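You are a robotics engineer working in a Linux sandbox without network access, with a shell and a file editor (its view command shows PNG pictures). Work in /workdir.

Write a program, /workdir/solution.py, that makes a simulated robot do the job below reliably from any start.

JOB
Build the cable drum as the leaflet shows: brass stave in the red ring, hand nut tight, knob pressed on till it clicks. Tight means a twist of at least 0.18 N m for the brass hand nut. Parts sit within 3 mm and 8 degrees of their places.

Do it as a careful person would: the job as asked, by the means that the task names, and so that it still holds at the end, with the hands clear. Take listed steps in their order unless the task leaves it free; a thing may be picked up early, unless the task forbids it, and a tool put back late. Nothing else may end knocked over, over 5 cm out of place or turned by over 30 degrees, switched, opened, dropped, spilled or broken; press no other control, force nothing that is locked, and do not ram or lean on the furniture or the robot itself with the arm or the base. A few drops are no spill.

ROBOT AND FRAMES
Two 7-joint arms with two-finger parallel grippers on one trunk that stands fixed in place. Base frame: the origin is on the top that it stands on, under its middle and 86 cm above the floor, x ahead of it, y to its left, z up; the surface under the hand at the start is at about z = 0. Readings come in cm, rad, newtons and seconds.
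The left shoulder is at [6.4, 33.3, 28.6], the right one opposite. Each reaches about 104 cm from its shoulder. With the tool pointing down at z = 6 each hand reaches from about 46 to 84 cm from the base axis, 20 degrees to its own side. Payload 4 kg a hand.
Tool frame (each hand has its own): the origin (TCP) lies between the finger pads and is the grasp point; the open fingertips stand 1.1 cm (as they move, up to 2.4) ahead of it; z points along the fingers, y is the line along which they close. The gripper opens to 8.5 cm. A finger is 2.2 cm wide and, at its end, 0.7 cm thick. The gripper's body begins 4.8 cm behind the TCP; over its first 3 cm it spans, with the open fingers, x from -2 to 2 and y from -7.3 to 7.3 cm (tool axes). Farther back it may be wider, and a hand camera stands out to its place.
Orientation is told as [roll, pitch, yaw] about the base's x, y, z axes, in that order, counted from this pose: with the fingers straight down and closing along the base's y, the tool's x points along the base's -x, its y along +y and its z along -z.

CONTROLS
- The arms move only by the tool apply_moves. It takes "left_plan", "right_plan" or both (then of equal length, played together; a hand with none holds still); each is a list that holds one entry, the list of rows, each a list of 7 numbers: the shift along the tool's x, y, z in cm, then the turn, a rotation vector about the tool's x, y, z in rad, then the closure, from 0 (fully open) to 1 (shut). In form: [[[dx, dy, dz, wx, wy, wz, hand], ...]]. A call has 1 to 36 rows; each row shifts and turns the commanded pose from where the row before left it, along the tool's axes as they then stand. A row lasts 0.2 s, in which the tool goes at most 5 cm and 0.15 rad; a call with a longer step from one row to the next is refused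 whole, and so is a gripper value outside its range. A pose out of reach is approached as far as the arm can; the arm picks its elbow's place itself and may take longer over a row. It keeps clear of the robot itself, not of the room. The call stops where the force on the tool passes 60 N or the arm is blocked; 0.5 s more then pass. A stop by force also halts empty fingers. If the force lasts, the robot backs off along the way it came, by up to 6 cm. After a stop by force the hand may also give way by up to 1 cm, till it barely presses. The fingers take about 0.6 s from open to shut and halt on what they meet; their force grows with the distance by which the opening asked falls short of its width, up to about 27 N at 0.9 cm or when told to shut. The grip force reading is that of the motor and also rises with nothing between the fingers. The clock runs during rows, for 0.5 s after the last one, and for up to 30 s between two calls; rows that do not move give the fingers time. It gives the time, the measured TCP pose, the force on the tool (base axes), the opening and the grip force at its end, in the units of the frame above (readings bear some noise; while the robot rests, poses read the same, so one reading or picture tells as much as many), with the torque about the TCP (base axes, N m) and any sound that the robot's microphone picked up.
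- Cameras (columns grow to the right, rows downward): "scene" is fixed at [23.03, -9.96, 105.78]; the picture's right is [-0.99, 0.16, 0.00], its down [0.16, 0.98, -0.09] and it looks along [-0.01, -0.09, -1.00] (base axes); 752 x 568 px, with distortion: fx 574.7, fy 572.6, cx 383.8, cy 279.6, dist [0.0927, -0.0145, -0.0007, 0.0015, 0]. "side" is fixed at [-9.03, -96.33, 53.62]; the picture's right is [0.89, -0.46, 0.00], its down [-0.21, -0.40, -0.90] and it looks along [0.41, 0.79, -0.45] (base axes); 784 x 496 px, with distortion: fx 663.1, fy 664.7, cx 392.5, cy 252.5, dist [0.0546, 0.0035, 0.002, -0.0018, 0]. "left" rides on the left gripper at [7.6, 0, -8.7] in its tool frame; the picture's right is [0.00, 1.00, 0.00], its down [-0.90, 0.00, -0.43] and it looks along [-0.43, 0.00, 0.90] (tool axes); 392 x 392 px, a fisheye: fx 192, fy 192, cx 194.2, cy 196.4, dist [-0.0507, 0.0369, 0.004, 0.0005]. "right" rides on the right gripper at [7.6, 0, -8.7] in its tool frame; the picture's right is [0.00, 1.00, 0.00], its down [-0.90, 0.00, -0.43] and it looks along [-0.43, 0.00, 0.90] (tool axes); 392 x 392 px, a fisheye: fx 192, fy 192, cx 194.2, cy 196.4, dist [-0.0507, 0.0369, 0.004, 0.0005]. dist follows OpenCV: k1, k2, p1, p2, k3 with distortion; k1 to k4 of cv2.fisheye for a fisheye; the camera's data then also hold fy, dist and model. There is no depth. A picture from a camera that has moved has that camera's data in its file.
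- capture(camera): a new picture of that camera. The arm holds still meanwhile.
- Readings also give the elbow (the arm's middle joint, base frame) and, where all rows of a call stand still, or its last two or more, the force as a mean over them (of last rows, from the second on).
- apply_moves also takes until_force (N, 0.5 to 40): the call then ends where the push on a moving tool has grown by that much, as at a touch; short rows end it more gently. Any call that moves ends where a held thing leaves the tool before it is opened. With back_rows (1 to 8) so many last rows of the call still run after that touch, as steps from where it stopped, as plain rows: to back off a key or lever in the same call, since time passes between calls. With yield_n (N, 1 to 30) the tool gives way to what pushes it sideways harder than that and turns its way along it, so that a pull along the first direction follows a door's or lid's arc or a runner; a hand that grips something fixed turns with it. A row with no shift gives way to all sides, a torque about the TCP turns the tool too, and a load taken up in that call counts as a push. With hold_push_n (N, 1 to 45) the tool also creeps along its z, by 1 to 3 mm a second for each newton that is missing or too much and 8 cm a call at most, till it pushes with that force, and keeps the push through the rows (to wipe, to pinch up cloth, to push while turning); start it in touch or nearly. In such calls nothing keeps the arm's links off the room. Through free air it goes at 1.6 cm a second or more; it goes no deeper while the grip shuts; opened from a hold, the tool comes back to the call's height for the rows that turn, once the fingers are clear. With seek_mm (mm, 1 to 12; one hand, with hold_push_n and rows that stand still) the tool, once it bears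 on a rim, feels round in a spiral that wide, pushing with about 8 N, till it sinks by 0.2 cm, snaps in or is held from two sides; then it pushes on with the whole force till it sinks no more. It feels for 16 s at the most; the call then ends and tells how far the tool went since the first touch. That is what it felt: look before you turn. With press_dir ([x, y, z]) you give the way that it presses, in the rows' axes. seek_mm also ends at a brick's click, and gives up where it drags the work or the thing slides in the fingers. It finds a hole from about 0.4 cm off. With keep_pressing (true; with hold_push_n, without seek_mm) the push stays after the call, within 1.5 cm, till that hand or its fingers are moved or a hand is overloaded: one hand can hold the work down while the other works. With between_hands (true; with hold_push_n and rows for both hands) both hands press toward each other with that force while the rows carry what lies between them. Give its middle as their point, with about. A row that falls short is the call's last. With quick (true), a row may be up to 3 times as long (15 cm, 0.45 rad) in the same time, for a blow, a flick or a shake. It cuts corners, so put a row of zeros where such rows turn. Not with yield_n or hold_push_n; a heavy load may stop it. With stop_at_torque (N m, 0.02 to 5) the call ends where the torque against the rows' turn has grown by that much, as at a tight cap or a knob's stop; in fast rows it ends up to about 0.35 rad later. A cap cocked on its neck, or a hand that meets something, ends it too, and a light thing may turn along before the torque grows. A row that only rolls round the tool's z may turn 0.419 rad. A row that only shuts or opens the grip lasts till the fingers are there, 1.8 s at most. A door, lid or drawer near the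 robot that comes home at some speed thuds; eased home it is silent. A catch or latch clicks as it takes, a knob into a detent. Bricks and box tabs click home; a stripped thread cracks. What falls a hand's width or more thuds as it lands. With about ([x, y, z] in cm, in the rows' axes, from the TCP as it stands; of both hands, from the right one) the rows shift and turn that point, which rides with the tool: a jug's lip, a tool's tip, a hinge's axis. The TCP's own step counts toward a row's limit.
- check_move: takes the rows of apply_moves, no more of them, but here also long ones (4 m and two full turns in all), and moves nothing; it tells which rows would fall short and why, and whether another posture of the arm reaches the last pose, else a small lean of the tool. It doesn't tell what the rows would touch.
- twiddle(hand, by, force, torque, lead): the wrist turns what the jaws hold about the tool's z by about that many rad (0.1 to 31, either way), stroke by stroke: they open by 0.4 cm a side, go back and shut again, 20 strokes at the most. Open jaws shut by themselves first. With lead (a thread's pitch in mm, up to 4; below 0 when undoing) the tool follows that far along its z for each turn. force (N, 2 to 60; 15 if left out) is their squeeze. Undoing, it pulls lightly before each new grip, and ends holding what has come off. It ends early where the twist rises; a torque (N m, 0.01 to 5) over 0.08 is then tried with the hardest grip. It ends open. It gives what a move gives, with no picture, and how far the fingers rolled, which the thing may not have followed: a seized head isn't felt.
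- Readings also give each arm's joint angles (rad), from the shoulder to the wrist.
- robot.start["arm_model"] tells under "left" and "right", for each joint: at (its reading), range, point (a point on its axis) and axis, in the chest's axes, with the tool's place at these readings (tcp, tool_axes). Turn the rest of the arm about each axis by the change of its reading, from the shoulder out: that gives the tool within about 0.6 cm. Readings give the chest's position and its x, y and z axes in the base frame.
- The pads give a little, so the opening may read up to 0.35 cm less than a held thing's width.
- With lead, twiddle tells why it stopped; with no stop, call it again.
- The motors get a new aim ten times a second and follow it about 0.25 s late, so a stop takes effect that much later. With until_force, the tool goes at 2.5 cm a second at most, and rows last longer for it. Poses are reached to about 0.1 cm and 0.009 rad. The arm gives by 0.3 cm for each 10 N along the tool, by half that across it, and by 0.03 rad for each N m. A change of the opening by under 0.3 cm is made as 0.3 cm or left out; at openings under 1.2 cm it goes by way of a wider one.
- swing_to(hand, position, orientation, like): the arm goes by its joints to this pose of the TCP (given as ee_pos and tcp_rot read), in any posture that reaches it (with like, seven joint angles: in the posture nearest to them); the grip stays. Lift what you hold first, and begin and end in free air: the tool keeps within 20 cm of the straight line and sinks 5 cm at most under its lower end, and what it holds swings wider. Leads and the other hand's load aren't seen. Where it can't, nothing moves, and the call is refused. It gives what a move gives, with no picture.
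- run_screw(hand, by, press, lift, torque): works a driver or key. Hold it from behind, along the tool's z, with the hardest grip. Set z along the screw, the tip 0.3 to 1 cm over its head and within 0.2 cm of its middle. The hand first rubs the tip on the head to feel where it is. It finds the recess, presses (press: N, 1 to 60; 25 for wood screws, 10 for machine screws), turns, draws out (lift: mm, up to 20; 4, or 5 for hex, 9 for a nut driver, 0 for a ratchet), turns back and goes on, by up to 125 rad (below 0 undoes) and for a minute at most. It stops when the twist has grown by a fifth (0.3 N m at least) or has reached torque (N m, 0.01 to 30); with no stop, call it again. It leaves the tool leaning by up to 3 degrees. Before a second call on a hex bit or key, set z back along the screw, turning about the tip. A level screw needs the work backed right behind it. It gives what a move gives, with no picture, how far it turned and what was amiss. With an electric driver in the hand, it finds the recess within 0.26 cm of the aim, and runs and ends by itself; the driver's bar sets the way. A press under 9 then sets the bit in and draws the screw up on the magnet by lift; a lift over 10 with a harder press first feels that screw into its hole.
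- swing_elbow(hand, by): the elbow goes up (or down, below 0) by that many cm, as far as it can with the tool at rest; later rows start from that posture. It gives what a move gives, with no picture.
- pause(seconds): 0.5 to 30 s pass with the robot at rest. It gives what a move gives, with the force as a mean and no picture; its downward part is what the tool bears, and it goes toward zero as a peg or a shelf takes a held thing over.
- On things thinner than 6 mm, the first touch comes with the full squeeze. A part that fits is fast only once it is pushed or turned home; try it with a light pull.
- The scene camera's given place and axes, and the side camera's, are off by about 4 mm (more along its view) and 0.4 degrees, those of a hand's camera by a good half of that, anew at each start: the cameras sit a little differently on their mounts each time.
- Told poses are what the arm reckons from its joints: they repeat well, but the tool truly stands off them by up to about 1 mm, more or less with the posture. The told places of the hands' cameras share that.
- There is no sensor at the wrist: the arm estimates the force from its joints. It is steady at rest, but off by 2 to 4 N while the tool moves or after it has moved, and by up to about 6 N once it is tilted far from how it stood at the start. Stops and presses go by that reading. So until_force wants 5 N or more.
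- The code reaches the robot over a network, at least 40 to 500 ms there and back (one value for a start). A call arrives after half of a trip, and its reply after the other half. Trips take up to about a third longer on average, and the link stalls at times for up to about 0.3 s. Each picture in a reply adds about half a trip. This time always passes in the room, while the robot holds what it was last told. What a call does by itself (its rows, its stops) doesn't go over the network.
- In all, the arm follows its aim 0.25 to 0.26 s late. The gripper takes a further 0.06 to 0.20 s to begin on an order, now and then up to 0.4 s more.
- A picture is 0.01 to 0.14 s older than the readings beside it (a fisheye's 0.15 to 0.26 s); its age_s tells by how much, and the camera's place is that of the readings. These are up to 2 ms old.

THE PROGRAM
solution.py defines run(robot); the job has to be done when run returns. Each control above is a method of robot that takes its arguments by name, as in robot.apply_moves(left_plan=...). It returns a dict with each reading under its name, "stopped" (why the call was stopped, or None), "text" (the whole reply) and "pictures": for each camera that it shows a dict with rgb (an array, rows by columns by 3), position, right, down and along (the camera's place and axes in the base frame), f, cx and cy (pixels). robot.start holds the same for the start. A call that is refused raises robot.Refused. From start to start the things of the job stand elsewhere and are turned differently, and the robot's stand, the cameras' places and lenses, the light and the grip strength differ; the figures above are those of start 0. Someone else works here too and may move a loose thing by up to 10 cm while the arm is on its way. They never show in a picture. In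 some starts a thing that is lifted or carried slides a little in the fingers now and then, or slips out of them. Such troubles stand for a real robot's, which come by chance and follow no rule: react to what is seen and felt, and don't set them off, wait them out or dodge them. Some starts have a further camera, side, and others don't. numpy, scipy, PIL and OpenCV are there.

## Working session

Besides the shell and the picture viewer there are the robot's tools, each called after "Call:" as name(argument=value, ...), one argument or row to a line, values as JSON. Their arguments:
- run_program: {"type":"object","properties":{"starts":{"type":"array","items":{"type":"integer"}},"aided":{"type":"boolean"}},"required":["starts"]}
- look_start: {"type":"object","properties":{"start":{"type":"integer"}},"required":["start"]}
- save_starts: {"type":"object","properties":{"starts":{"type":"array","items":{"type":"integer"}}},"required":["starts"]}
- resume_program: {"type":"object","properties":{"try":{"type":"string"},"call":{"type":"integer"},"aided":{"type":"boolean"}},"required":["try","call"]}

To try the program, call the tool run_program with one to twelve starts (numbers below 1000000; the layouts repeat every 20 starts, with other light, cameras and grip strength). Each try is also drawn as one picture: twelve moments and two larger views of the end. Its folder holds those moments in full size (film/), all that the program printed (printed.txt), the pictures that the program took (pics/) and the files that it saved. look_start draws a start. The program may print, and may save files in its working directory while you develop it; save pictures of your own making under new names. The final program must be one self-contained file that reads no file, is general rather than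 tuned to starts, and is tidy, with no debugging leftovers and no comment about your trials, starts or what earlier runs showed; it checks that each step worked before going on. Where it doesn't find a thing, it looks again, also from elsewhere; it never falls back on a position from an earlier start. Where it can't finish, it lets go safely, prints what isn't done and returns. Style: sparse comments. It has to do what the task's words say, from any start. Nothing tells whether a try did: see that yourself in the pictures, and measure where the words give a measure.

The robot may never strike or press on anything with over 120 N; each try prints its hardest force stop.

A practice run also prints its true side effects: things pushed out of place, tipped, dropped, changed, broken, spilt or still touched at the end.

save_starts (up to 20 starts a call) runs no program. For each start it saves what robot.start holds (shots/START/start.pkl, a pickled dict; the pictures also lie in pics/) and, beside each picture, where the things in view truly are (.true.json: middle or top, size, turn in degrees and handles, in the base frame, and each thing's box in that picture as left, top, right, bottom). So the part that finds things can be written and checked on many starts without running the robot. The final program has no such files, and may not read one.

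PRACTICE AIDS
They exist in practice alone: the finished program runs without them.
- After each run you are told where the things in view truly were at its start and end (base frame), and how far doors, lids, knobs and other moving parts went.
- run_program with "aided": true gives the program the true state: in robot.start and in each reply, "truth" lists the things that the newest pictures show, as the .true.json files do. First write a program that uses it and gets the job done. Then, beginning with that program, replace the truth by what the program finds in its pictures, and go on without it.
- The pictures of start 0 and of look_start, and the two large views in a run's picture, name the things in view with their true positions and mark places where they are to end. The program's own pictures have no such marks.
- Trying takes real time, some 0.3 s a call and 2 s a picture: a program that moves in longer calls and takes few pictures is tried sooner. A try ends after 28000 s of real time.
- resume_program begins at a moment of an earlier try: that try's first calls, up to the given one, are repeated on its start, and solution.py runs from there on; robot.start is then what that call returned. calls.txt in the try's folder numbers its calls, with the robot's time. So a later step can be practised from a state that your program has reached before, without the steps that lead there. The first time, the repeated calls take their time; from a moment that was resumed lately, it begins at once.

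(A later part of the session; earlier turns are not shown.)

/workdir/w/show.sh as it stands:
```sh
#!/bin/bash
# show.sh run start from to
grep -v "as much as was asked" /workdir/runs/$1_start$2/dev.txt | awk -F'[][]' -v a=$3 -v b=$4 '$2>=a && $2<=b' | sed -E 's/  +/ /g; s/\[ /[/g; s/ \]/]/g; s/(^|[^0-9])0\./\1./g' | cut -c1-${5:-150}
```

Call:
run_program(
  starts=[40,41,42,43,44,45,46,47,48,49,53,55],
  aided=true,
)

```text
start 40: the program ran to its end; ended at 970 s after 480 calls; force stops 0; side effects: none; picture: runs/014_start40/film.png
truly, at the start (base frame, cm): flanged drum shaft middle [32.2, -15.1, 7.4], turned 31.0 degrees; brass stave middle [28.6, 4.5, 4.5], turned -90.0 degrees; silver stave middle [28.6, -1.3, 4.5], turned -90.0 degrees; silver stave middle [22.6, 10.3, 4.5], turned -90.0 degrees; silver stave middle [22.6, 4.5, 4.5], turned -90.0 degrees; silver stave middle [22.6, -1.3, 4.5], turned -90.0 degrees; silver stave middle [28.6, 10.3, 4.5], turned -90.0 degrees; long sleeve middle [22.6, -30.7, 3.5], turned -90.0 degrees; top flange middle [38.1, 4.5, 2.1], turned -90.0 degrees; red ball bearing middle [26.1, -47.4, 0.5], turned 111.0 degrees; blue collar middle [22.5, -36.1, 1.7], turned 70.0 degrees; drum sprocket middle [29.1, -33.5, 1.7], turned -90.0 degrees; orange crank arm middle [37.1, -49.9, 1.5], turned 47.0 degrees; thick washer middle [29.1, -42.0, 2.0], turned -90.0 degrees; brass hand nut middle [35.6, -40.5, 1.8], turned 90.0 degrees; black crank knob middle [40.2, -29.1, 2.8], turned 59.0 degrees
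truly, at the end (base frame, cm): flanged drum shaft middle [32.2, -15.1, 7.4], turned 31.0 degrees; brass stave middle [34.4, -18.7, 3.7], turned -89.0 degrees; silver stave middle [34.3, -11.4, 3.7], turned -105.0 degrees; silver stave middle [28.1, -15.1, 3.7], turned -74.0 degrees; silver stave middle [30.1, -11.5, 3.7], turned -90.0 degrees; silver stave middle [30.1, -18.8, 3.7], turned -74.0 degrees; silver stave middle [36.5, -15.0, 3.7], turned 165.0 degrees; long sleeve middle [32.2, -15.1, 3.7], turned -12.0 degrees; top flange middle [32.2, -15.1, 7.3], turned -30.0 degrees; red ball bearing middle [32.2, -15.0, 8.9], turned 137.0 degrees; blue collar middle [32.2, -15.1, 10.1], turned 9.0 degrees; drum sprocket middle [32.2, -15.1, 11.5], turned -150.0 degrees; orange crank arm middle [34.7, -13.6, 13.5], turned 30.0 degrees; thick washer middle [32.2, -15.1, 13.2], turned -77.0 degrees; brass hand nut middle [32.2, -15.1, 14.2], turned 136.0 degrees; black crank knob middle [37.4, -12.1, 14.8], turned 89.0 degrees
5 notes; NIP 0.43 q7 0.89 TOP hand nut -0.03 TOP knob 0.12
calls 480 sim 970.2 real 2227 robot 1948

start 41: the program ran to its end; ended at 1148 s after 492 calls; force stops 0; side effects: none; picture: runs/014_start41/film.png
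truly, at the start (base frame, cm): flanged drum shaft middle [31.8, 26.1, 7.4], turned -145.0 degrees; brass stave middle [47.2, 38.1, 4.5], turned -131.0 degrees; silver stave middle [43.4, 33.7, 4.5], turned -131.0 degrees; silver stave middle [46.5, 46.4, 4.5], turned -131.0 degrees; silver stave middle [42.7, 42.1, 4.5], turned -131.0 degrees; silver stave middle [38.9, 37.7, 4.5], turned -131.0 degrees; silver stave middle [51.0, 42.5, 4.5], turned -131.0 degrees; long sleeve middle [28.4, 16.4, 1.3], turned -40.0 degrees; top flange middle [53.4, 22.3, 2.1], turned 38.0 degrees; red ball bearing middle [12.8, -9.3, 0.5], turned 167.0 degrees; blue collar middle [14.2, -2.2, 1.2], turned -86.0 degrees; drum sprocket middle [20.5, 9.7, 1.7], turned -130.0 degrees; orange crank arm middle [24.9, -6.5, 2.5], turned -93.0 degrees; thick washer middle [15.1, 3.1, 2.0], turned -130.0 degrees; brass hand nut middle [7.2, 6.2, 1.8], turned -7.0 degrees; black crank knob middle [28.3, 7.8, 2.8], turned -3.0 degrees
truly, at the end (base frame, cm): flanged drum shaft middle [31.7, 25.9, 7.4], turned -145.0 degrees; brass stave middle [29.3, 29.3, 3.7], turned -130.0 degrees; silver stave middle [27.5, 25.5, 3.7], turned -100.0 degrees; silver stave middle [35.9, 26.2, 3.7], turned 123.0 degrees; silver stave middle [34.1, 22.5, 3.7], turned -130.0 degrees; silver stave middle [33.5, 29.7, 3.7], turned -130.0 degrees; silver stave middle [29.9, 22.1, 3.7], turned -130.0 degrees; long sleeve middle [31.7, 26.0, 3.7], turned -4.0 degrees; top flange middle [31.7, 25.9, 7.3], turned 34.0 degrees; red ball bearing middle [31.7, 25.9, 8.9], turned 172.0 degrees; blue collar middle [31.7, 25.9, 10.1], turned -85.0 degrees; drum sprocket middle [31.7, 25.9, 11.5], turned -86.0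 degrees; orange crank arm middle [29.3, 24.3, 13.5], turned -146.0 degrees; thick washer middle [31.8, 25.9, 13.2], turned -101.0 degrees; brass hand nut middle [31.7, 25.9, 14.2], turned 1.0 degrees; black crank knob middle [26.8, 22.5, 14.8], turned 15.0 degrees
3 notes; NIP 0.38 q7 -1.02 TOP hand nut -0.03 TOP knob 0.11
calls 492 sim 1147.9 real 3457 robot 2244

start 42: the program ran to its end; ended at 753 s after 293 calls; force stops 0; side effects: drum stave2 on the floor; picture: runs/014_start42/film.png
truly, at the start (base frame, cm): flanged drum shaft middle [32.6, 28.6, 7.4], turned -130.0 degrees; brass stave middle [51.3, 40.1, 4.5], turned -128.0 degrees; silver stave middle [47.8, 35.5, 4.5], turned -128.0 degrees; silver stave middle [50.1, 48.3, 4.5], turned -128.0 degrees; silver stave middle [46.6, 43.8, 4.5], turned -128.0 degrees; silver stave middle [43.0, 39.2, 4.5], turned -128.0 degrees; silver stave middle [54.9, 44.7, 4.5], turned -128.0 degrees; long sleeve middle [23.0, 26.8, 1.3], turned -11.0 degrees; top flange middle [58.3, 24.8, 2.1], turned 144.0 degrees; red ball bearing middle [17.9, 15.3, 1.5], turned -137.0 degrees; blue collar middle [12.5, 8.9, 1.7], turned -160.0 degrees; drum sprocket middle [30.1, 14.3, 1.7], turned 138.0 degrees; orange crank arm middle [23.2, -3.0, 2.5], turned 66.0 degrees; thick washer middle [18.4, 6.8, 2.0], turned -137.0 degrees; brass hand nut middle [12.9, -0.2, 0.8], turned -78.0 degrees; black crank knob middle [37.3, 7.6, 2.8], turned -25.0 degrees
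truly, at the end (base frame, cm): flanged drum shaft middle [32.6, 28.5, 7.4], turned -130.0 degrees; brass stave middle [51.3, 40.1, 4.5], turned -128.0 degrees; silver stave middle [35.8, 25.8, 3.7], turned -131.0 degrees; silver stave middle [18.2, 90.7, -85.3], turned -171.0 degrees; silver stave middle [36.5, 29.9, 3.7], turned 124.0 degrees; silver stave middle [28.6, 27.1, 3.7], turned -145.0 degrees; silver stave middle [31.8, 24.4, 3.7], turned -115.0 degrees; long sleeve middle [32.6, 28.5, 3.7], turned 130.0 degrees; top flange middle [58.3, 24.8, 2.1], turned 144.0 degrees; red ball bearing middle [17.9, 15.3, 1.5], turned -137.0 degrees; blue collar middle [12.5, 8.9, 1.7], turned -160.0 degrees; drum sprocket middle [30.1, 14.3, 1.7], turned 138.0 degrees; orange crank arm middle [23.2, -3.0, 2.5], turned 66.0 degrees; thick washer middle [18.4, 6.8, 2.0], turned -137.0 degrees; brass hand nut middle [12.9, -0.2, 0.8], turned -78.0 degrees; black crank knob middle [37.3, 7.6, 2.8], turned -25.0 degrees
Stopped: the silver stave is not in sight. Not done: silver stave, brass stave, top flange, bearing, collar, sprocket, crank arm, washer, hand nut, knob.
4 notes; 
calls 293 sim 753.1 real 2317 robot 1144

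start 43: the program ran to its end; ended at 1128 s after 527 calls; force stops 0; side effects: none; picture: runs/014_start43/film.png
truly, at the start (base frame, cm): flanged drum shaft middle [36.9, 19.3, 7.4], turned -127.0 degrees; brass stave middle [49.1, 35.2, 4.5], turned -133.0 degrees; silver stave middle [45.1, 31.0, 4.5], turned -133.0 degrees; silver stave middle [48.7, 43.5, 4.5], turned -133.0 degrees; silver stave middle [44.7, 39.3, 4.5], turned -133.0 degrees; silver stave middle [40.7, 35.1, 4.5], turned -133.0 degrees; silver stave middle [53.0, 39.4, 4.5], turned -133.0 degrees; long sleeve middle [17.1, 23.6, 1.3], turned 5.0 degrees; top flange middle [62.7, 31.9, 2.1], turned 44.0 degrees; red ball bearing middle [10.6, 11.7, 1.3], turned -86.0 degrees; blue collar middle [9.1, 0.2, 0.7], turned 172.0 degrees; drum sprocket middle [22.9, 8.4, 1.7], turned -65.0 degrees; orange crank arm middle [16.4, -2.4, 2.5], turned -121.0 degrees; thick washer middle [15.4, 1.2, 2.0], turned -132.0 degrees; brass hand nut middle [21.6, -7.6, 1.8], turned 176.0 degrees; black crank knob middle [43.6, 7.7, 1.5], turned -100.0 degrees
truly, at the end (base frame, cm): flanged drum shaft middle [37.0, 19.3, 7.4], turned -127.0 degrees; brass stave middle [33.6, 21.8, 3.7], turned -142.0 degrees; silver stave middle [36.5, 15.2, 3.7], turned -142.0 degrees; silver stave middle [40.8, 20.9, 3.7], turned 128.0 degrees; silver stave middle [40.3, 16.8, 3.7], turned -142.0 degrees; silver stave middle [37.5, 23.5, 3.7], turned 83.0 degrees; silver stave middle [33.1, 17.7, 3.7], turned 158.0 degrees; long sleeve middle [37.0, 19.3, 3.7], turned -136.0 degrees; top flange middle [37.0, 19.3, 7.3], turned 52.0 degrees; red ball bearing middle [37.0, 19.3, 8.9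], turned 178.0 degrees; blue collar middle [37.0, 19.3, 10.1], turned 0.0 degrees; drum sprocket middle [37.0, 19.3, 11.5], turned -67.0 degrees; orange crank arm middle [35.2, 17.0, 13.5], turned -127.0 degrees; thick washer middle [37.0, 19.3, 13.2], turned -53.0 degrees; brass hand nut middle [37.0, 19.3, 14.2], turned -143.0 degrees; black crank knob middle [33.4, 14.5, 14.8], turned -161.0 degrees
5 notes; NIP 0.33 q7 -0.81 TOP hand nut -0.05 TOP knob 0.09
calls 527 sim 1127.8 real 2708 robot 2268

start 44: the program ran to its end; ended at 981 s after 478 calls; force stops 0; side effects: none; picture: runs/014_start44/film.png
truly, at the start (base frame, cm): flanged drum shaft middle [35.4, 28.1, 7.4], turned -126.0 degrees; brass stave middle [49.8, 42.4, 4.5], turned -126.0 degrees; silver stave middle [46.4, 37.7, 4.5], turned -126.0 degrees; silver stave middle [48.3, 50.6, 4.5], turned -126.0 degrees; silver stave middle [44.9, 45.9, 4.5], turned -126.0 degrees; silver stave middle [41.5, 41.2, 4.5], turned -126.0 degrees; silver stave middle [53.2, 47.1, 4.5], turned -126.0 degrees; long sleeve middle [21.6, 19.6, 3.5], turned -133.0 degrees; top flange middle [57.5, 36.8, 2.1], turned -126.0 degrees; red ball bearing middle [21.1, -0.9, 1.3], turned 70.0 degrees; blue collar middle [32.3, 1.3, 1.7], turned 85.0 degrees; drum sprocket middle [24.4, 13.1, 1.7], turned -133.0 degrees; orange crank arm middle [15.5, 17.2, 2.5], turned 132.0 degrees; thick washer middle [18.6, 6.9, 2.0], turned -133.0 degrees; brass hand nut middle [11.7, 1.0, 0.8], turned -174.0 degrees; black crank knob middle [40.1, 16.0, 1.5], turned -83.0 degrees
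truly, at the end (base frame, cm): flanged drum shaft middle [35.5, 28.1, 7.4], turned -126.0 degrees; brass stave middle [32.1, 30.5, 3.7], turned -111.0 degrees; silver stave middle [31.6, 26.4, 3.7], turned -112.0 degrees; silver stave middle [39.3, 29.8, 3.7], turned -141.0 degrees; silver stave middle [38.9, 25.7, 3.7], turned 113.0 degrees; silver stave middle [35.9, 32.3, 3.7], turned -126.0 degrees; silver stave middle [35.0, 23.9, 3.7], turned -141.0 degrees; long sleeve middle [35.5, 28.1, 3.7], turned -109.0 degrees; top flange middle [35.5, 28.1, 7.3], turned 174.0 degrees; red ball bearing middle [35.5, 28.1, 8.9], turned 76.0 degrees; blue collar middle [35.5, 28.1, 10.1], turned 94.0 degrees; drum sprocket middle [35.4, 28.1, 11.5], turned -129.0 degrees; orange crank arm middle [33.6, 25.9, 13.5], turned -131.0 degrees; thick washer middle [35.5, 28.1, 13.2], turned -123.0 degrees; brass hand nut middle [35.5, 28.1, 14.2], turned 178.0 degrees; black crank knob middle [31.5, 23.6, 14.8], turned 14.0 degrees
7 notes; NIP 0.34 q7 -0.60 TOP hand nut -0.01 TOP knob 0.11
calls 478 sim 980.6 real 2505 robot 2099

start 45: the program ran to its end; ended at 916 s after 466 calls; force stops 0; side effects: none; picture: runs/014_start45/film.png
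truly, at the start (base frame, cm): flanged drum shaft middle [41.2, 22.4, 7.4], turned 33.0 degrees; brass stave middle [49.0, 41.5, 4.5], turned -130.0 degrees; silver stave middle [45.3, 37.1, 4.5], turned -130.0 degrees; silver stave middle [48.2, 49.8, 4.5], turned -130.0 degrees; silver stave middle [44.5, 45.4, 4.5], turned -130.0 degrees; silver stave middle [40.7, 41.0, 4.5], turned -130.0 degrees; silver stave middle [52.8, 45.9, 4.5], turned -130.0 degrees; long sleeve middle [22.2, 23.1, 3.5], turned -96.0 degrees; top flange middle [56.3, 35.3, 2.1], turned -130.0 degrees; red ball bearing middle [18.1, -7.9, 0.5], turned 166.0 degrees; blue collar middle [10.7, 4.0, 0.7], turned -73.0 degrees; drum sprocket middle [26.7, 19.7, 1.7], turned 137.0 degrees; orange crank arm middle [27.9, -1.9, 2.8], turned -156.0 degrees; thick washer middle [18.2, 8.3, 2.0], turned -132.0 degrees; brass hand nut middle [26.8, 9.0, 1.8], turned 35.0 degrees; black crank knob middle [35.9, -1.2, 1.5], turned -162.0 degrees
truly, at the end (base frame, cm): flanged drum shaft middle [41.3, 22.4, 7.4], turned 32.0 degrees; brass stave middle [43.6, 18.8, 3.7], turned -132.0 degrees; silver stave middle [43.3, 26.1, 3.7], turned -133.0 degrees; silver stave middle [37.1, 22.2, 3.7], turned -133.0 degrees; silver stave middle [39.1, 26.0, 3.7], turned -119.0 degrees; silver stave middle [39.4, 18.6, 3.7], turned -133.0 degrees; silver stave middle [45.5, 22.5, 3.7], turned -178.0 degrees; long sleeve middle [41.3, 22.4, 3.7], turned -64.0 degrees; top flange middle [41.4, 22.4, 7.3], turned -88.0 degrees; red ball bearing middle [41.4, 22.4, 8.9], turned -132.0 degrees; blue collar middle [41.3, 22.4, 10.1], turned -26.0 degrees; drum sprocket middle [41.3, 22.4, 11.5], turned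 -148.0 degrees; orange crank arm middle [43.8, 23.9, 13.5], turned 32.0 degrees; thick washer middle [41.3, 22.4, 13.2], turned -118.0 degrees; brass hand nut middle [41.3, 22.4, 14.2], turned 52.0 degrees; black crank knob middle [46.4, 25.5, 14.8], turned -38.0 degrees
3 notes; NIP 0.32 q7 -0.88 TOP hand nut -0.05 TOP knob 0.11
calls 466 sim 916.1 real 2307 robot 2072

start 46: the program ran to its end; ended at 983 s after 483 calls; force stops 0; side effects: none; picture: runs/014_start46/film.png
truly, at the start (base frame, cm): flanged drum shaft middle [34.6, 27.2, 7.4], turned 142.0 degrees; brass stave middle [52.8, 39.9, 4.5], turned -138.0 degrees; silver stave middle [48.5, 36.0, 4.5], turned -138.0 degrees; silver stave middle [53.1, 48.2, 4.5], turned -138.0 degrees; silver stave middle [48.8, 44.3, 4.5], turned -138.0 degrees; silver stave middle [44.5, 40.4, 4.5], turned -138.0 degrees; silver stave middle [57.1, 43.8, 4.5], turned -138.0 degrees; long sleeve middle [19.6, 20.8, 3.5], turned 133.0 degrees; top flange middle [56.4, 24.0, 2.1], turned 130.0 degrees; red ball bearing middle [7.1, 6.5, 0.5], turned -17.0 degrees; blue collar middle [24.7, -4.7, 1.7], turned 86.0 degrees; drum sprocket middle [24.9, 12.6, 1.7], turned -138.0 degrees; orange crank arm middle [32.1, 1.6, 3.3], turned 45.0 degrees; thick washer middle [18.6, 6.9, 2.0], turned -138.0 degrees; brass hand nut middle [24.1, 3.1, 1.8], turned 42.0 degrees; black crank knob middle [31.5, 13.0, 2.8], turned -141.0 degrees
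truly, at the end (base frame, cm): flanged drum shaft middle [34.6, 27.2, 7.4], turned 142.0 degrees; brass stave middle [37.2, 30.5, 3.7], turned 111.0 degrees; silver stave middle [30.4, 27.8, 3.7], turned -113.0 degrees; silver stave middle [36.2, 23.3, 3.7], turned -67.0 degrees; silver stave middle [32.0, 23.9, 3.7], turned -142.0 degrees; silver stave middle [38.8, 26.7, 3.7], turned -143.0 degrees; silver stave middle [33.0, 31.2, 3.7], turned -144.0 degrees; long sleeve middle [34.6, 27.2, 3.7], turned 167.0 degrees; top flange middle [34.6, 27.3, 7.3], turned -158.0 degrees; red ball bearing middle [34.6, 27.2, 8.9], turned 20.0 degrees; blue collar middle [34.5, 27.2, 10.1], turned 93.0 degrees; drum sprocket middle [34.6, 27.2, 11.5], turned -99.0 degrees; orange crank arm middle [32.3, 29.0, 13.5], turned 141.0 degrees; thick washer middle [34.6, 27.2, 13.2], turned -114.0 degrees; brass hand nut middle [34.6, 27.2, 14.2], turned 81.0 degrees; black crank knob middle [29.9, 31.0, 14.8], turned -101.0 degrees
7 notes; NIP 0.46 q7 -0.79 TOP hand nut -0.06 TOP knob 0.07
calls 483 sim 983.2 real 3120 robot 1984

start 47: the program ran to its end; ended at 999 s after 499 calls; force stops 0; side effects: none; picture: runs/014_start47/film.png
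truly, at the start (base frame, cm): flanged drum shaft middle [30.5, -15.9, 7.4], turned -178.0 degrees; brass stave middle [30.7, 3.7, 4.5], turned -92.0 degrees; silver stave middle [30.5, -2.1, 4.5], turned -92.0 degrees; silver stave middle [24.9, 9.7, 4.5], turned -92.0 degrees; silver stave middle [24.7, 3.9, 4.5], turned -92.0 degrees; silver stave middle [24.5, -1.9, 4.5], turned -92.0 degrees; silver stave middle [30.9, 9.5, 4.5], turned -92.0 degrees; long sleeve middle [23.4, -26.5, 1.3], turned -170.0 degrees; top flange middle [40.2, 3.4, 2.1], turned -92.0 degrees; red ball bearing middle [19.5, -46.4, 1.5], turned -53.0 degrees; blue collar middle [34.7, -48.1, 1.2], turned -119.0 degrees; drum sprocket middle [22.7, -37.9, 1.7], turned 170.0 degrees; orange crank arm middle [40.5, -42.5, 2.9], turned -48.0 degrees; thick washer middle [27.8, -44.5, 2.0], turned -79.0 degrees; brass hand nut middle [26.4, -50.3, 0.8], turned -137.0 degrees; black crank knob middle [26.5, -25.6, 1.5], turned 10.0 degrees
truly, at the end (base frame, cm): flanged drum shaft middle [30.5, -15.9, 7.4], turned -178.0 degrees; brass stave middle [30.4, -11.7, 3.7], turned -163.0 degrees; silver stave middle [27.0, -18.0, 3.7], turned -59.0 degrees; silver stave middle [34.2, -17.9, 3.7], turned -88.0 degrees; silver stave middle [30.7, -20.1, 3.7], turned -88.0 degrees; silver stave middle [34.1, -13.7, 3.7], turned -88.0 degrees; silver stave middle [26.9, -13.9, 3.7], turned -118.0 degrees; long sleeve middle [30.5, -15.9, 3.7], turned -69.0 degrees; top flange middle [30.6, -15.9, 7.3], turned -58.0 degrees; red ball bearing middle [30.5, -15.8, 8.9], turned -83.0 degrees; blue collar middle [30.5, -15.9, 10.1], turned -86.0 degrees; drum sprocket middle [30.5, -15.9, 11.5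], turned -179.0 degrees; orange crank arm middle [27.6, -15.9, 13.5], turned -179.0 degrees; thick washer middle [30.6, -15.9, 13.2], turned -58.0 degrees; brass hand nut middle [30.5, -15.9, 14.2], turned -146.0 degrees; black crank knob middle [24.5, -16.0, 14.8], turned -68.0 degrees
5 notes; NIP 0.32 q7 0.65 TOP hand nut -0.03 TOP knob 0.12
calls 499 sim 998.5 real 2505 robot 2099

start 48: the program ran to its end; ended at 1005 s after 474 calls; force stops 0; side effects: none; picture: runs/014_start48/film.png
truly, at the start (base frame, cm): flanged drum shaft middle [31.3, 29.9, 7.4], turned 76.0 degrees; brass stave middle [54.1, 39.6, 4.5], turned -130.0 degrees; silver stave middle [50.4, 35.2, 4.5], turned -130.0 degrees; silver stave middle [53.3, 47.9, 4.5], turned -130.0 degrees; silver stave middle [49.6, 43.5, 4.5], turned -130.0 degrees; silver stave middle [45.8, 39.0, 4.5], turned -130.0 degrees; silver stave middle [57.9, 44.0, 4.5], turned -130.0 degrees; long sleeve middle [23.7, 20.7, 3.5], turned -31.0 degrees; top flange middle [57.6, 27.3, 2.1], turned 147.0 degrees; red ball bearing middle [23.5, -2.3, 1.5], turned -98.0 degrees; blue collar middle [13.3, 12.2, 1.7], turned 104.0 degrees; drum sprocket middle [26.3, 13.9, 1.7], turned -126.0 degrees; orange crank arm middle [33.0, 1.8, 3.3], turned -135.0 degrees; thick washer middle [19.2, 6.3, 2.0], turned -135.0 degrees; brass hand nut middle [16.2, 2.7, 1.0], turned 20.0 degrees; black crank knob middle [30.2, 6.7, 2.8], turned -81.0 degrees
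truly, at the end (base frame, cm): flanged drum shaft middle [31.3, 29.9, 7.4], turned 75.0 degrees; brass stave middle [35.4, 28.8, 3.7], turned -120.0 degrees; silver stave middle [30.3, 34.0, 3.7], turned -135.0 degrees; silver stave middle [32.4, 25.8, 3.7], turned -134.0 degrees; silver stave middle [28.4, 26.9, 3.7], turned -105.0 degrees; silver stave middle [27.2, 30.9, 3.7], turned -120.0 degrees; silver stave middle [34.3, 32.9, 3.7], turned 179.0 degrees; long sleeve middle [31.3, 29.9, 3.7], turned -17.0 degrees; top flange middle [31.3, 29.9, 7.3], turned -105.0 degrees; red ball bearing middle [31.3, 29.9, 8.9], turned -25.0 degrees; blue collar middle [31.3, 29.9, 10.1], turned 148.0 degrees; drum sprocket middle [31.3, 29.9, 11.5], turned -105.0 degrees; orange crank arm middle [32.1, 32.7, 13.5], turned 75.0 degrees; thick washer middle [31.3, 29.9, 13.2], turned -121.0 degrees; brass hand nut middle [31.3, 29.9, 14.2], turned 96.0 degrees; black crank knob middle [32.9, 35.7, 14.8], turned -22.0 degrees
3 notes; NIP 0.51 q7 -0.52 TOP hand nut -0.01 TOP knob 0.11
calls 474 sim 1004.8 real 3260 robot 2070

start 49: the program ran to its end; ended at 983 s after 505 calls; force stops 0; side effects: none; picture: runs/014_start49/film.png
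truly, at the start (base frame, cm): flanged drum shaft middle [34.0, 28.0, 7.4], turned 82.0 degrees; brass stave middle [49.8, 41.7, 4.5], turned -133.0 degrees; silver stave middle [45.9, 37.5, 4.5], turned -133.0 degrees; silver stave middle [49.3, 50.1, 4.5], turned -133.0 degrees; silver stave middle [45.4, 45.8, 4.5], turned -133.0 degrees; silver stave middle [41.5, 41.5, 4.5], turned -133.0 degrees; silver stave middle [53.7, 46.0, 4.5], turned -133.0 degrees; long sleeve middle [22.6, 18.9, 3.5], turned -135.0 degrees; top flange middle [57.7, 24.5, 1.9], turned -42.0 degrees; red ball bearing middle [18.5, 14.8, 1.5], turned -135.0 degrees; blue collar middle [33.3, -3.4, 1.3], turned 39.0 degrees; drum sprocket middle [25.2, 12.3, 1.7], turned -135.0 degrees; orange crank arm middle [18.2, -1.5, 1.5], turned -64.0 degrees; thick washer middle [19.2, 6.3, 2.0], turned -135.0 degrees; brass hand nut middle [29.0, 5.5, 1.8], turned -132.0 degrees; black crank knob middle [36.5, 7.2, 2.8], turned -32.0 degrees
truly, at the end (base frame, cm): flanged drum shaft middle [34.0, 27.9, 7.4], turned 81.0 degrees; brass stave middle [38.2, 27.3, 3.7], turned 111.0 degrees; silver stave middle [32.5, 31.8, 3.7], turned -99.0 degrees; silver stave middle [35.6, 24.0, 3.7], turned -128.0 degrees; silver stave middle [31.4, 24.6, 3.7], turned -129.0 degrees; silver stave middle [29.9, 28.5, 3.7], turned -144.0 degrees; silver stave middle [36.6, 31.2, 3.7], turned -144.0 degrees; long sleeve middle [34.0, 27.9, 3.7], turned -99.0 degrees; top flange middle [34.0, 27.9, 7.3], turned 81.0 degrees; red ball bearing middle [34.0, 27.9, 8.9], turned -129.0 degrees; blue collar middle [34.0, 27.9, 10.1], turned 137.0 degrees; drum sprocket middle [34.0, 27.9, 11.5], turned -99.0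 degrees; orange crank arm middle [34.5, 30.8, 13.5], turned 81.0 degrees; thick washer middle [34.0, 27.9, 13.2], turned -129.0 degrees; brass hand nut middle [34.0, 27.9, 14.2], turned -104.0 degrees; black crank knob middle [35.0, 33.8, 14.8], turned 21.0 degrees
5 notes; NIP 0.29 q7 -0.72 TOP hand nut -0.02 TOP knob 0.11
calls 505 sim 982.9 real 2890 robot 2090

start 53: the program ran to its end; ended at 1143 s after 486 calls; force stops 0; side effects: none; picture: runs/014_start53/film.png
truly, at the start (base frame, cm): flanged drum shaft middle [36.1, 26.7, 7.4], turned 146.0 degrees; brass stave middle [50.2, 39.6, 4.5], turned -135.0 degrees; silver stave middle [46.0, 35.5, 4.5], turned -135.0 degrees; silver stave middle [50.1, 47.9, 4.5], turned -135.0 degrees; silver stave middle [45.9, 43.9, 4.5], turned -135.0 degrees; silver stave middle [41.8, 39.8, 4.5], turned -135.0 degrees; silver stave middle [54.3, 43.7, 4.5], turned -135.0 degrees; long sleeve middle [27.0, 23.9, 1.3], turned 136.0 degrees; top flange middle [58.9, 24.8, 2.1], turned -54.0 degrees; red ball bearing middle [12.7, 11.8, 1.5], turned -49.0 degrees; blue collar middle [12.3, 3.1, 0.7], turned -43.0 degrees; drum sprocket middle [25.2, 12.3, 1.7], turned -135.0 degrees; orange crank arm middle [33.0, 1.8, 3.3], turned -135.0 degrees; thick washer middle [19.2, 6.3, 2.0], turned -135.0 degrees; brass hand nut middle [28.3, -4.5, 1.8], turned -163.0 degrees; black crank knob middle [33.2, 19.5, 1.8], turned 134.0 degrees
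truly, at the end (base frame, cm): flanged drum shaft middle [36.2, 26.7, 7.4], turned 145.0 degrees; brass stave middle [38.6, 30.2, 3.7], turned 115.0 degrees; silver stave middle [32.0, 27.0, 3.7], turned -110.0 degrees; silver stave middle [37.9, 22.9, 3.7], turned -131.0 degrees; silver stave middle [33.8, 23.2, 3.7], turned -124.0 degrees; silver stave middle [40.4, 26.3, 3.7], turned -140.0 degrees; silver stave middle [34.3, 30.5, 3.7], turned -110.0 degrees; long sleeve middle [36.1, 26.7, 3.7], turned -156.0 degrees; top flange middle [36.2, 26.7, 7.3], turned -155.0 degrees; red ball bearing middle [36.2, 26.6, 8.9], turned 52.0 degrees; blue collar middle [36.2, 26.6, 10.1], turned 28.0 degrees; drum sprocket middle [36.2, 26.6, 11.5], turned -95.0 degrees; orange crank arm middle [33.8, 28.3, 13.5], turned 145.0 degrees; thick washer middle [36.2, 26.6, 13.2], turned -140.0 degrees; brass hand nut middle [36.2, 26.7, 14.2], turned -120.0 degrees; black crank knob middle [31.3, 30.1, 14.8], turned -158.0 degrees
8 notes; NIP 0.33 q7 -0.99 TOP hand nut 0.01 TOP knob 0.11
calls 486 sim 1142.6 real 2691 robot 2353

start 55: the program ran to its end; ended at 1107 s after 525 calls; force stops 0; side effects: none; picture: runs/014_start55/film.png
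truly, at the start (base frame, cm): flanged drum shaft middle [33.1, 28.8, 7.4], turned -40.0 degrees; brass stave middle [52.5, 40.2, 4.5], turned -132.0 degrees; silver stave middle [48.6, 35.9, 4.5], turned -132.0 degrees; silver stave middle [51.9, 48.6, 4.5], turned -132.0 degrees; silver stave middle [48.1, 44.3, 4.5], turned -132.0 degrees; silver stave middle [44.2, 40.0, 4.5], turned -132.0 degrees; silver stave middle [56.4, 44.5, 4.5], turned -132.0 degrees; long sleeve middle [24.1, 21.5, 3.5], turned 94.0 degrees; top flange middle [53.9, 27.0, 2.1], turned -130.0 degrees; red ball bearing middle [21.7, -1.3, 1.3], turned 30.0 degrees; blue collar middle [9.8, 10.2, 1.3], turned -43.0 degrees; drum sprocket middle [25.3, 13.3, 1.7], turned -137.0 degrees; orange crank arm middle [32.8, 2.5, 3.3], turned -137.0 degrees; thick washer middle [19.1, 7.5, 2.0], turned -137.0 degrees; brass hand nut middle [13.5, 3.0, 0.8], turned 156.0 degrees; black crank knob middle [31.2, 10.6, 2.8], turned 43.0 degrees
truly, at the end (base frame, cm): flanged drum shaft middle [33.1, 28.8, 7.4], turned -40.0 degrees; brass stave middle [30.4, 25.6, 3.7], turned -175.0 degrees; silver stave middle [37.2, 28.1, 3.7], turned -145.0 degrees; silver stave middle [31.7, 32.8, 3.7], turned -163.0 degrees; silver stave middle [35.8, 32.1, 3.7], turned 109.0 degrees; silver stave middle [29.0, 29.5, 3.7], turned 50.0 degrees; silver stave middle [34.5, 24.9, 3.7], turned -160.0 degrees; long sleeve middle [33.1, 28.8, 3.7], turned 98.0 degrees; top flange middle [33.1, 28.8, 7.3], turned -100.0 degrees; red ball bearing middle [33.1, 28.8, 8.9], turned 94.0 degrees; blue collar middle [33.1, 28.8, 10.1], turned -79.0 degrees; drum sprocket middle [33.1, 28.8, 11.5], turned -100.0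 degrees; orange crank arm middle [35.3, 27.0, 13.5], turned -40.0 degrees; thick washer middle [33.0, 28.9, 13.2], turned -115.0 degrees; brass hand nut middle [33.1, 28.8, 14.2], turned -152.0 degrees; black crank knob middle [37.6, 25.0, 14.8], turned 79.0 degrees
6 notes; NIP 0.31 q7 -0.87 TOP hand nut -0.00 TOP knob 0.11
calls 525 sim 1106.7 real 2861 robot 2175
```

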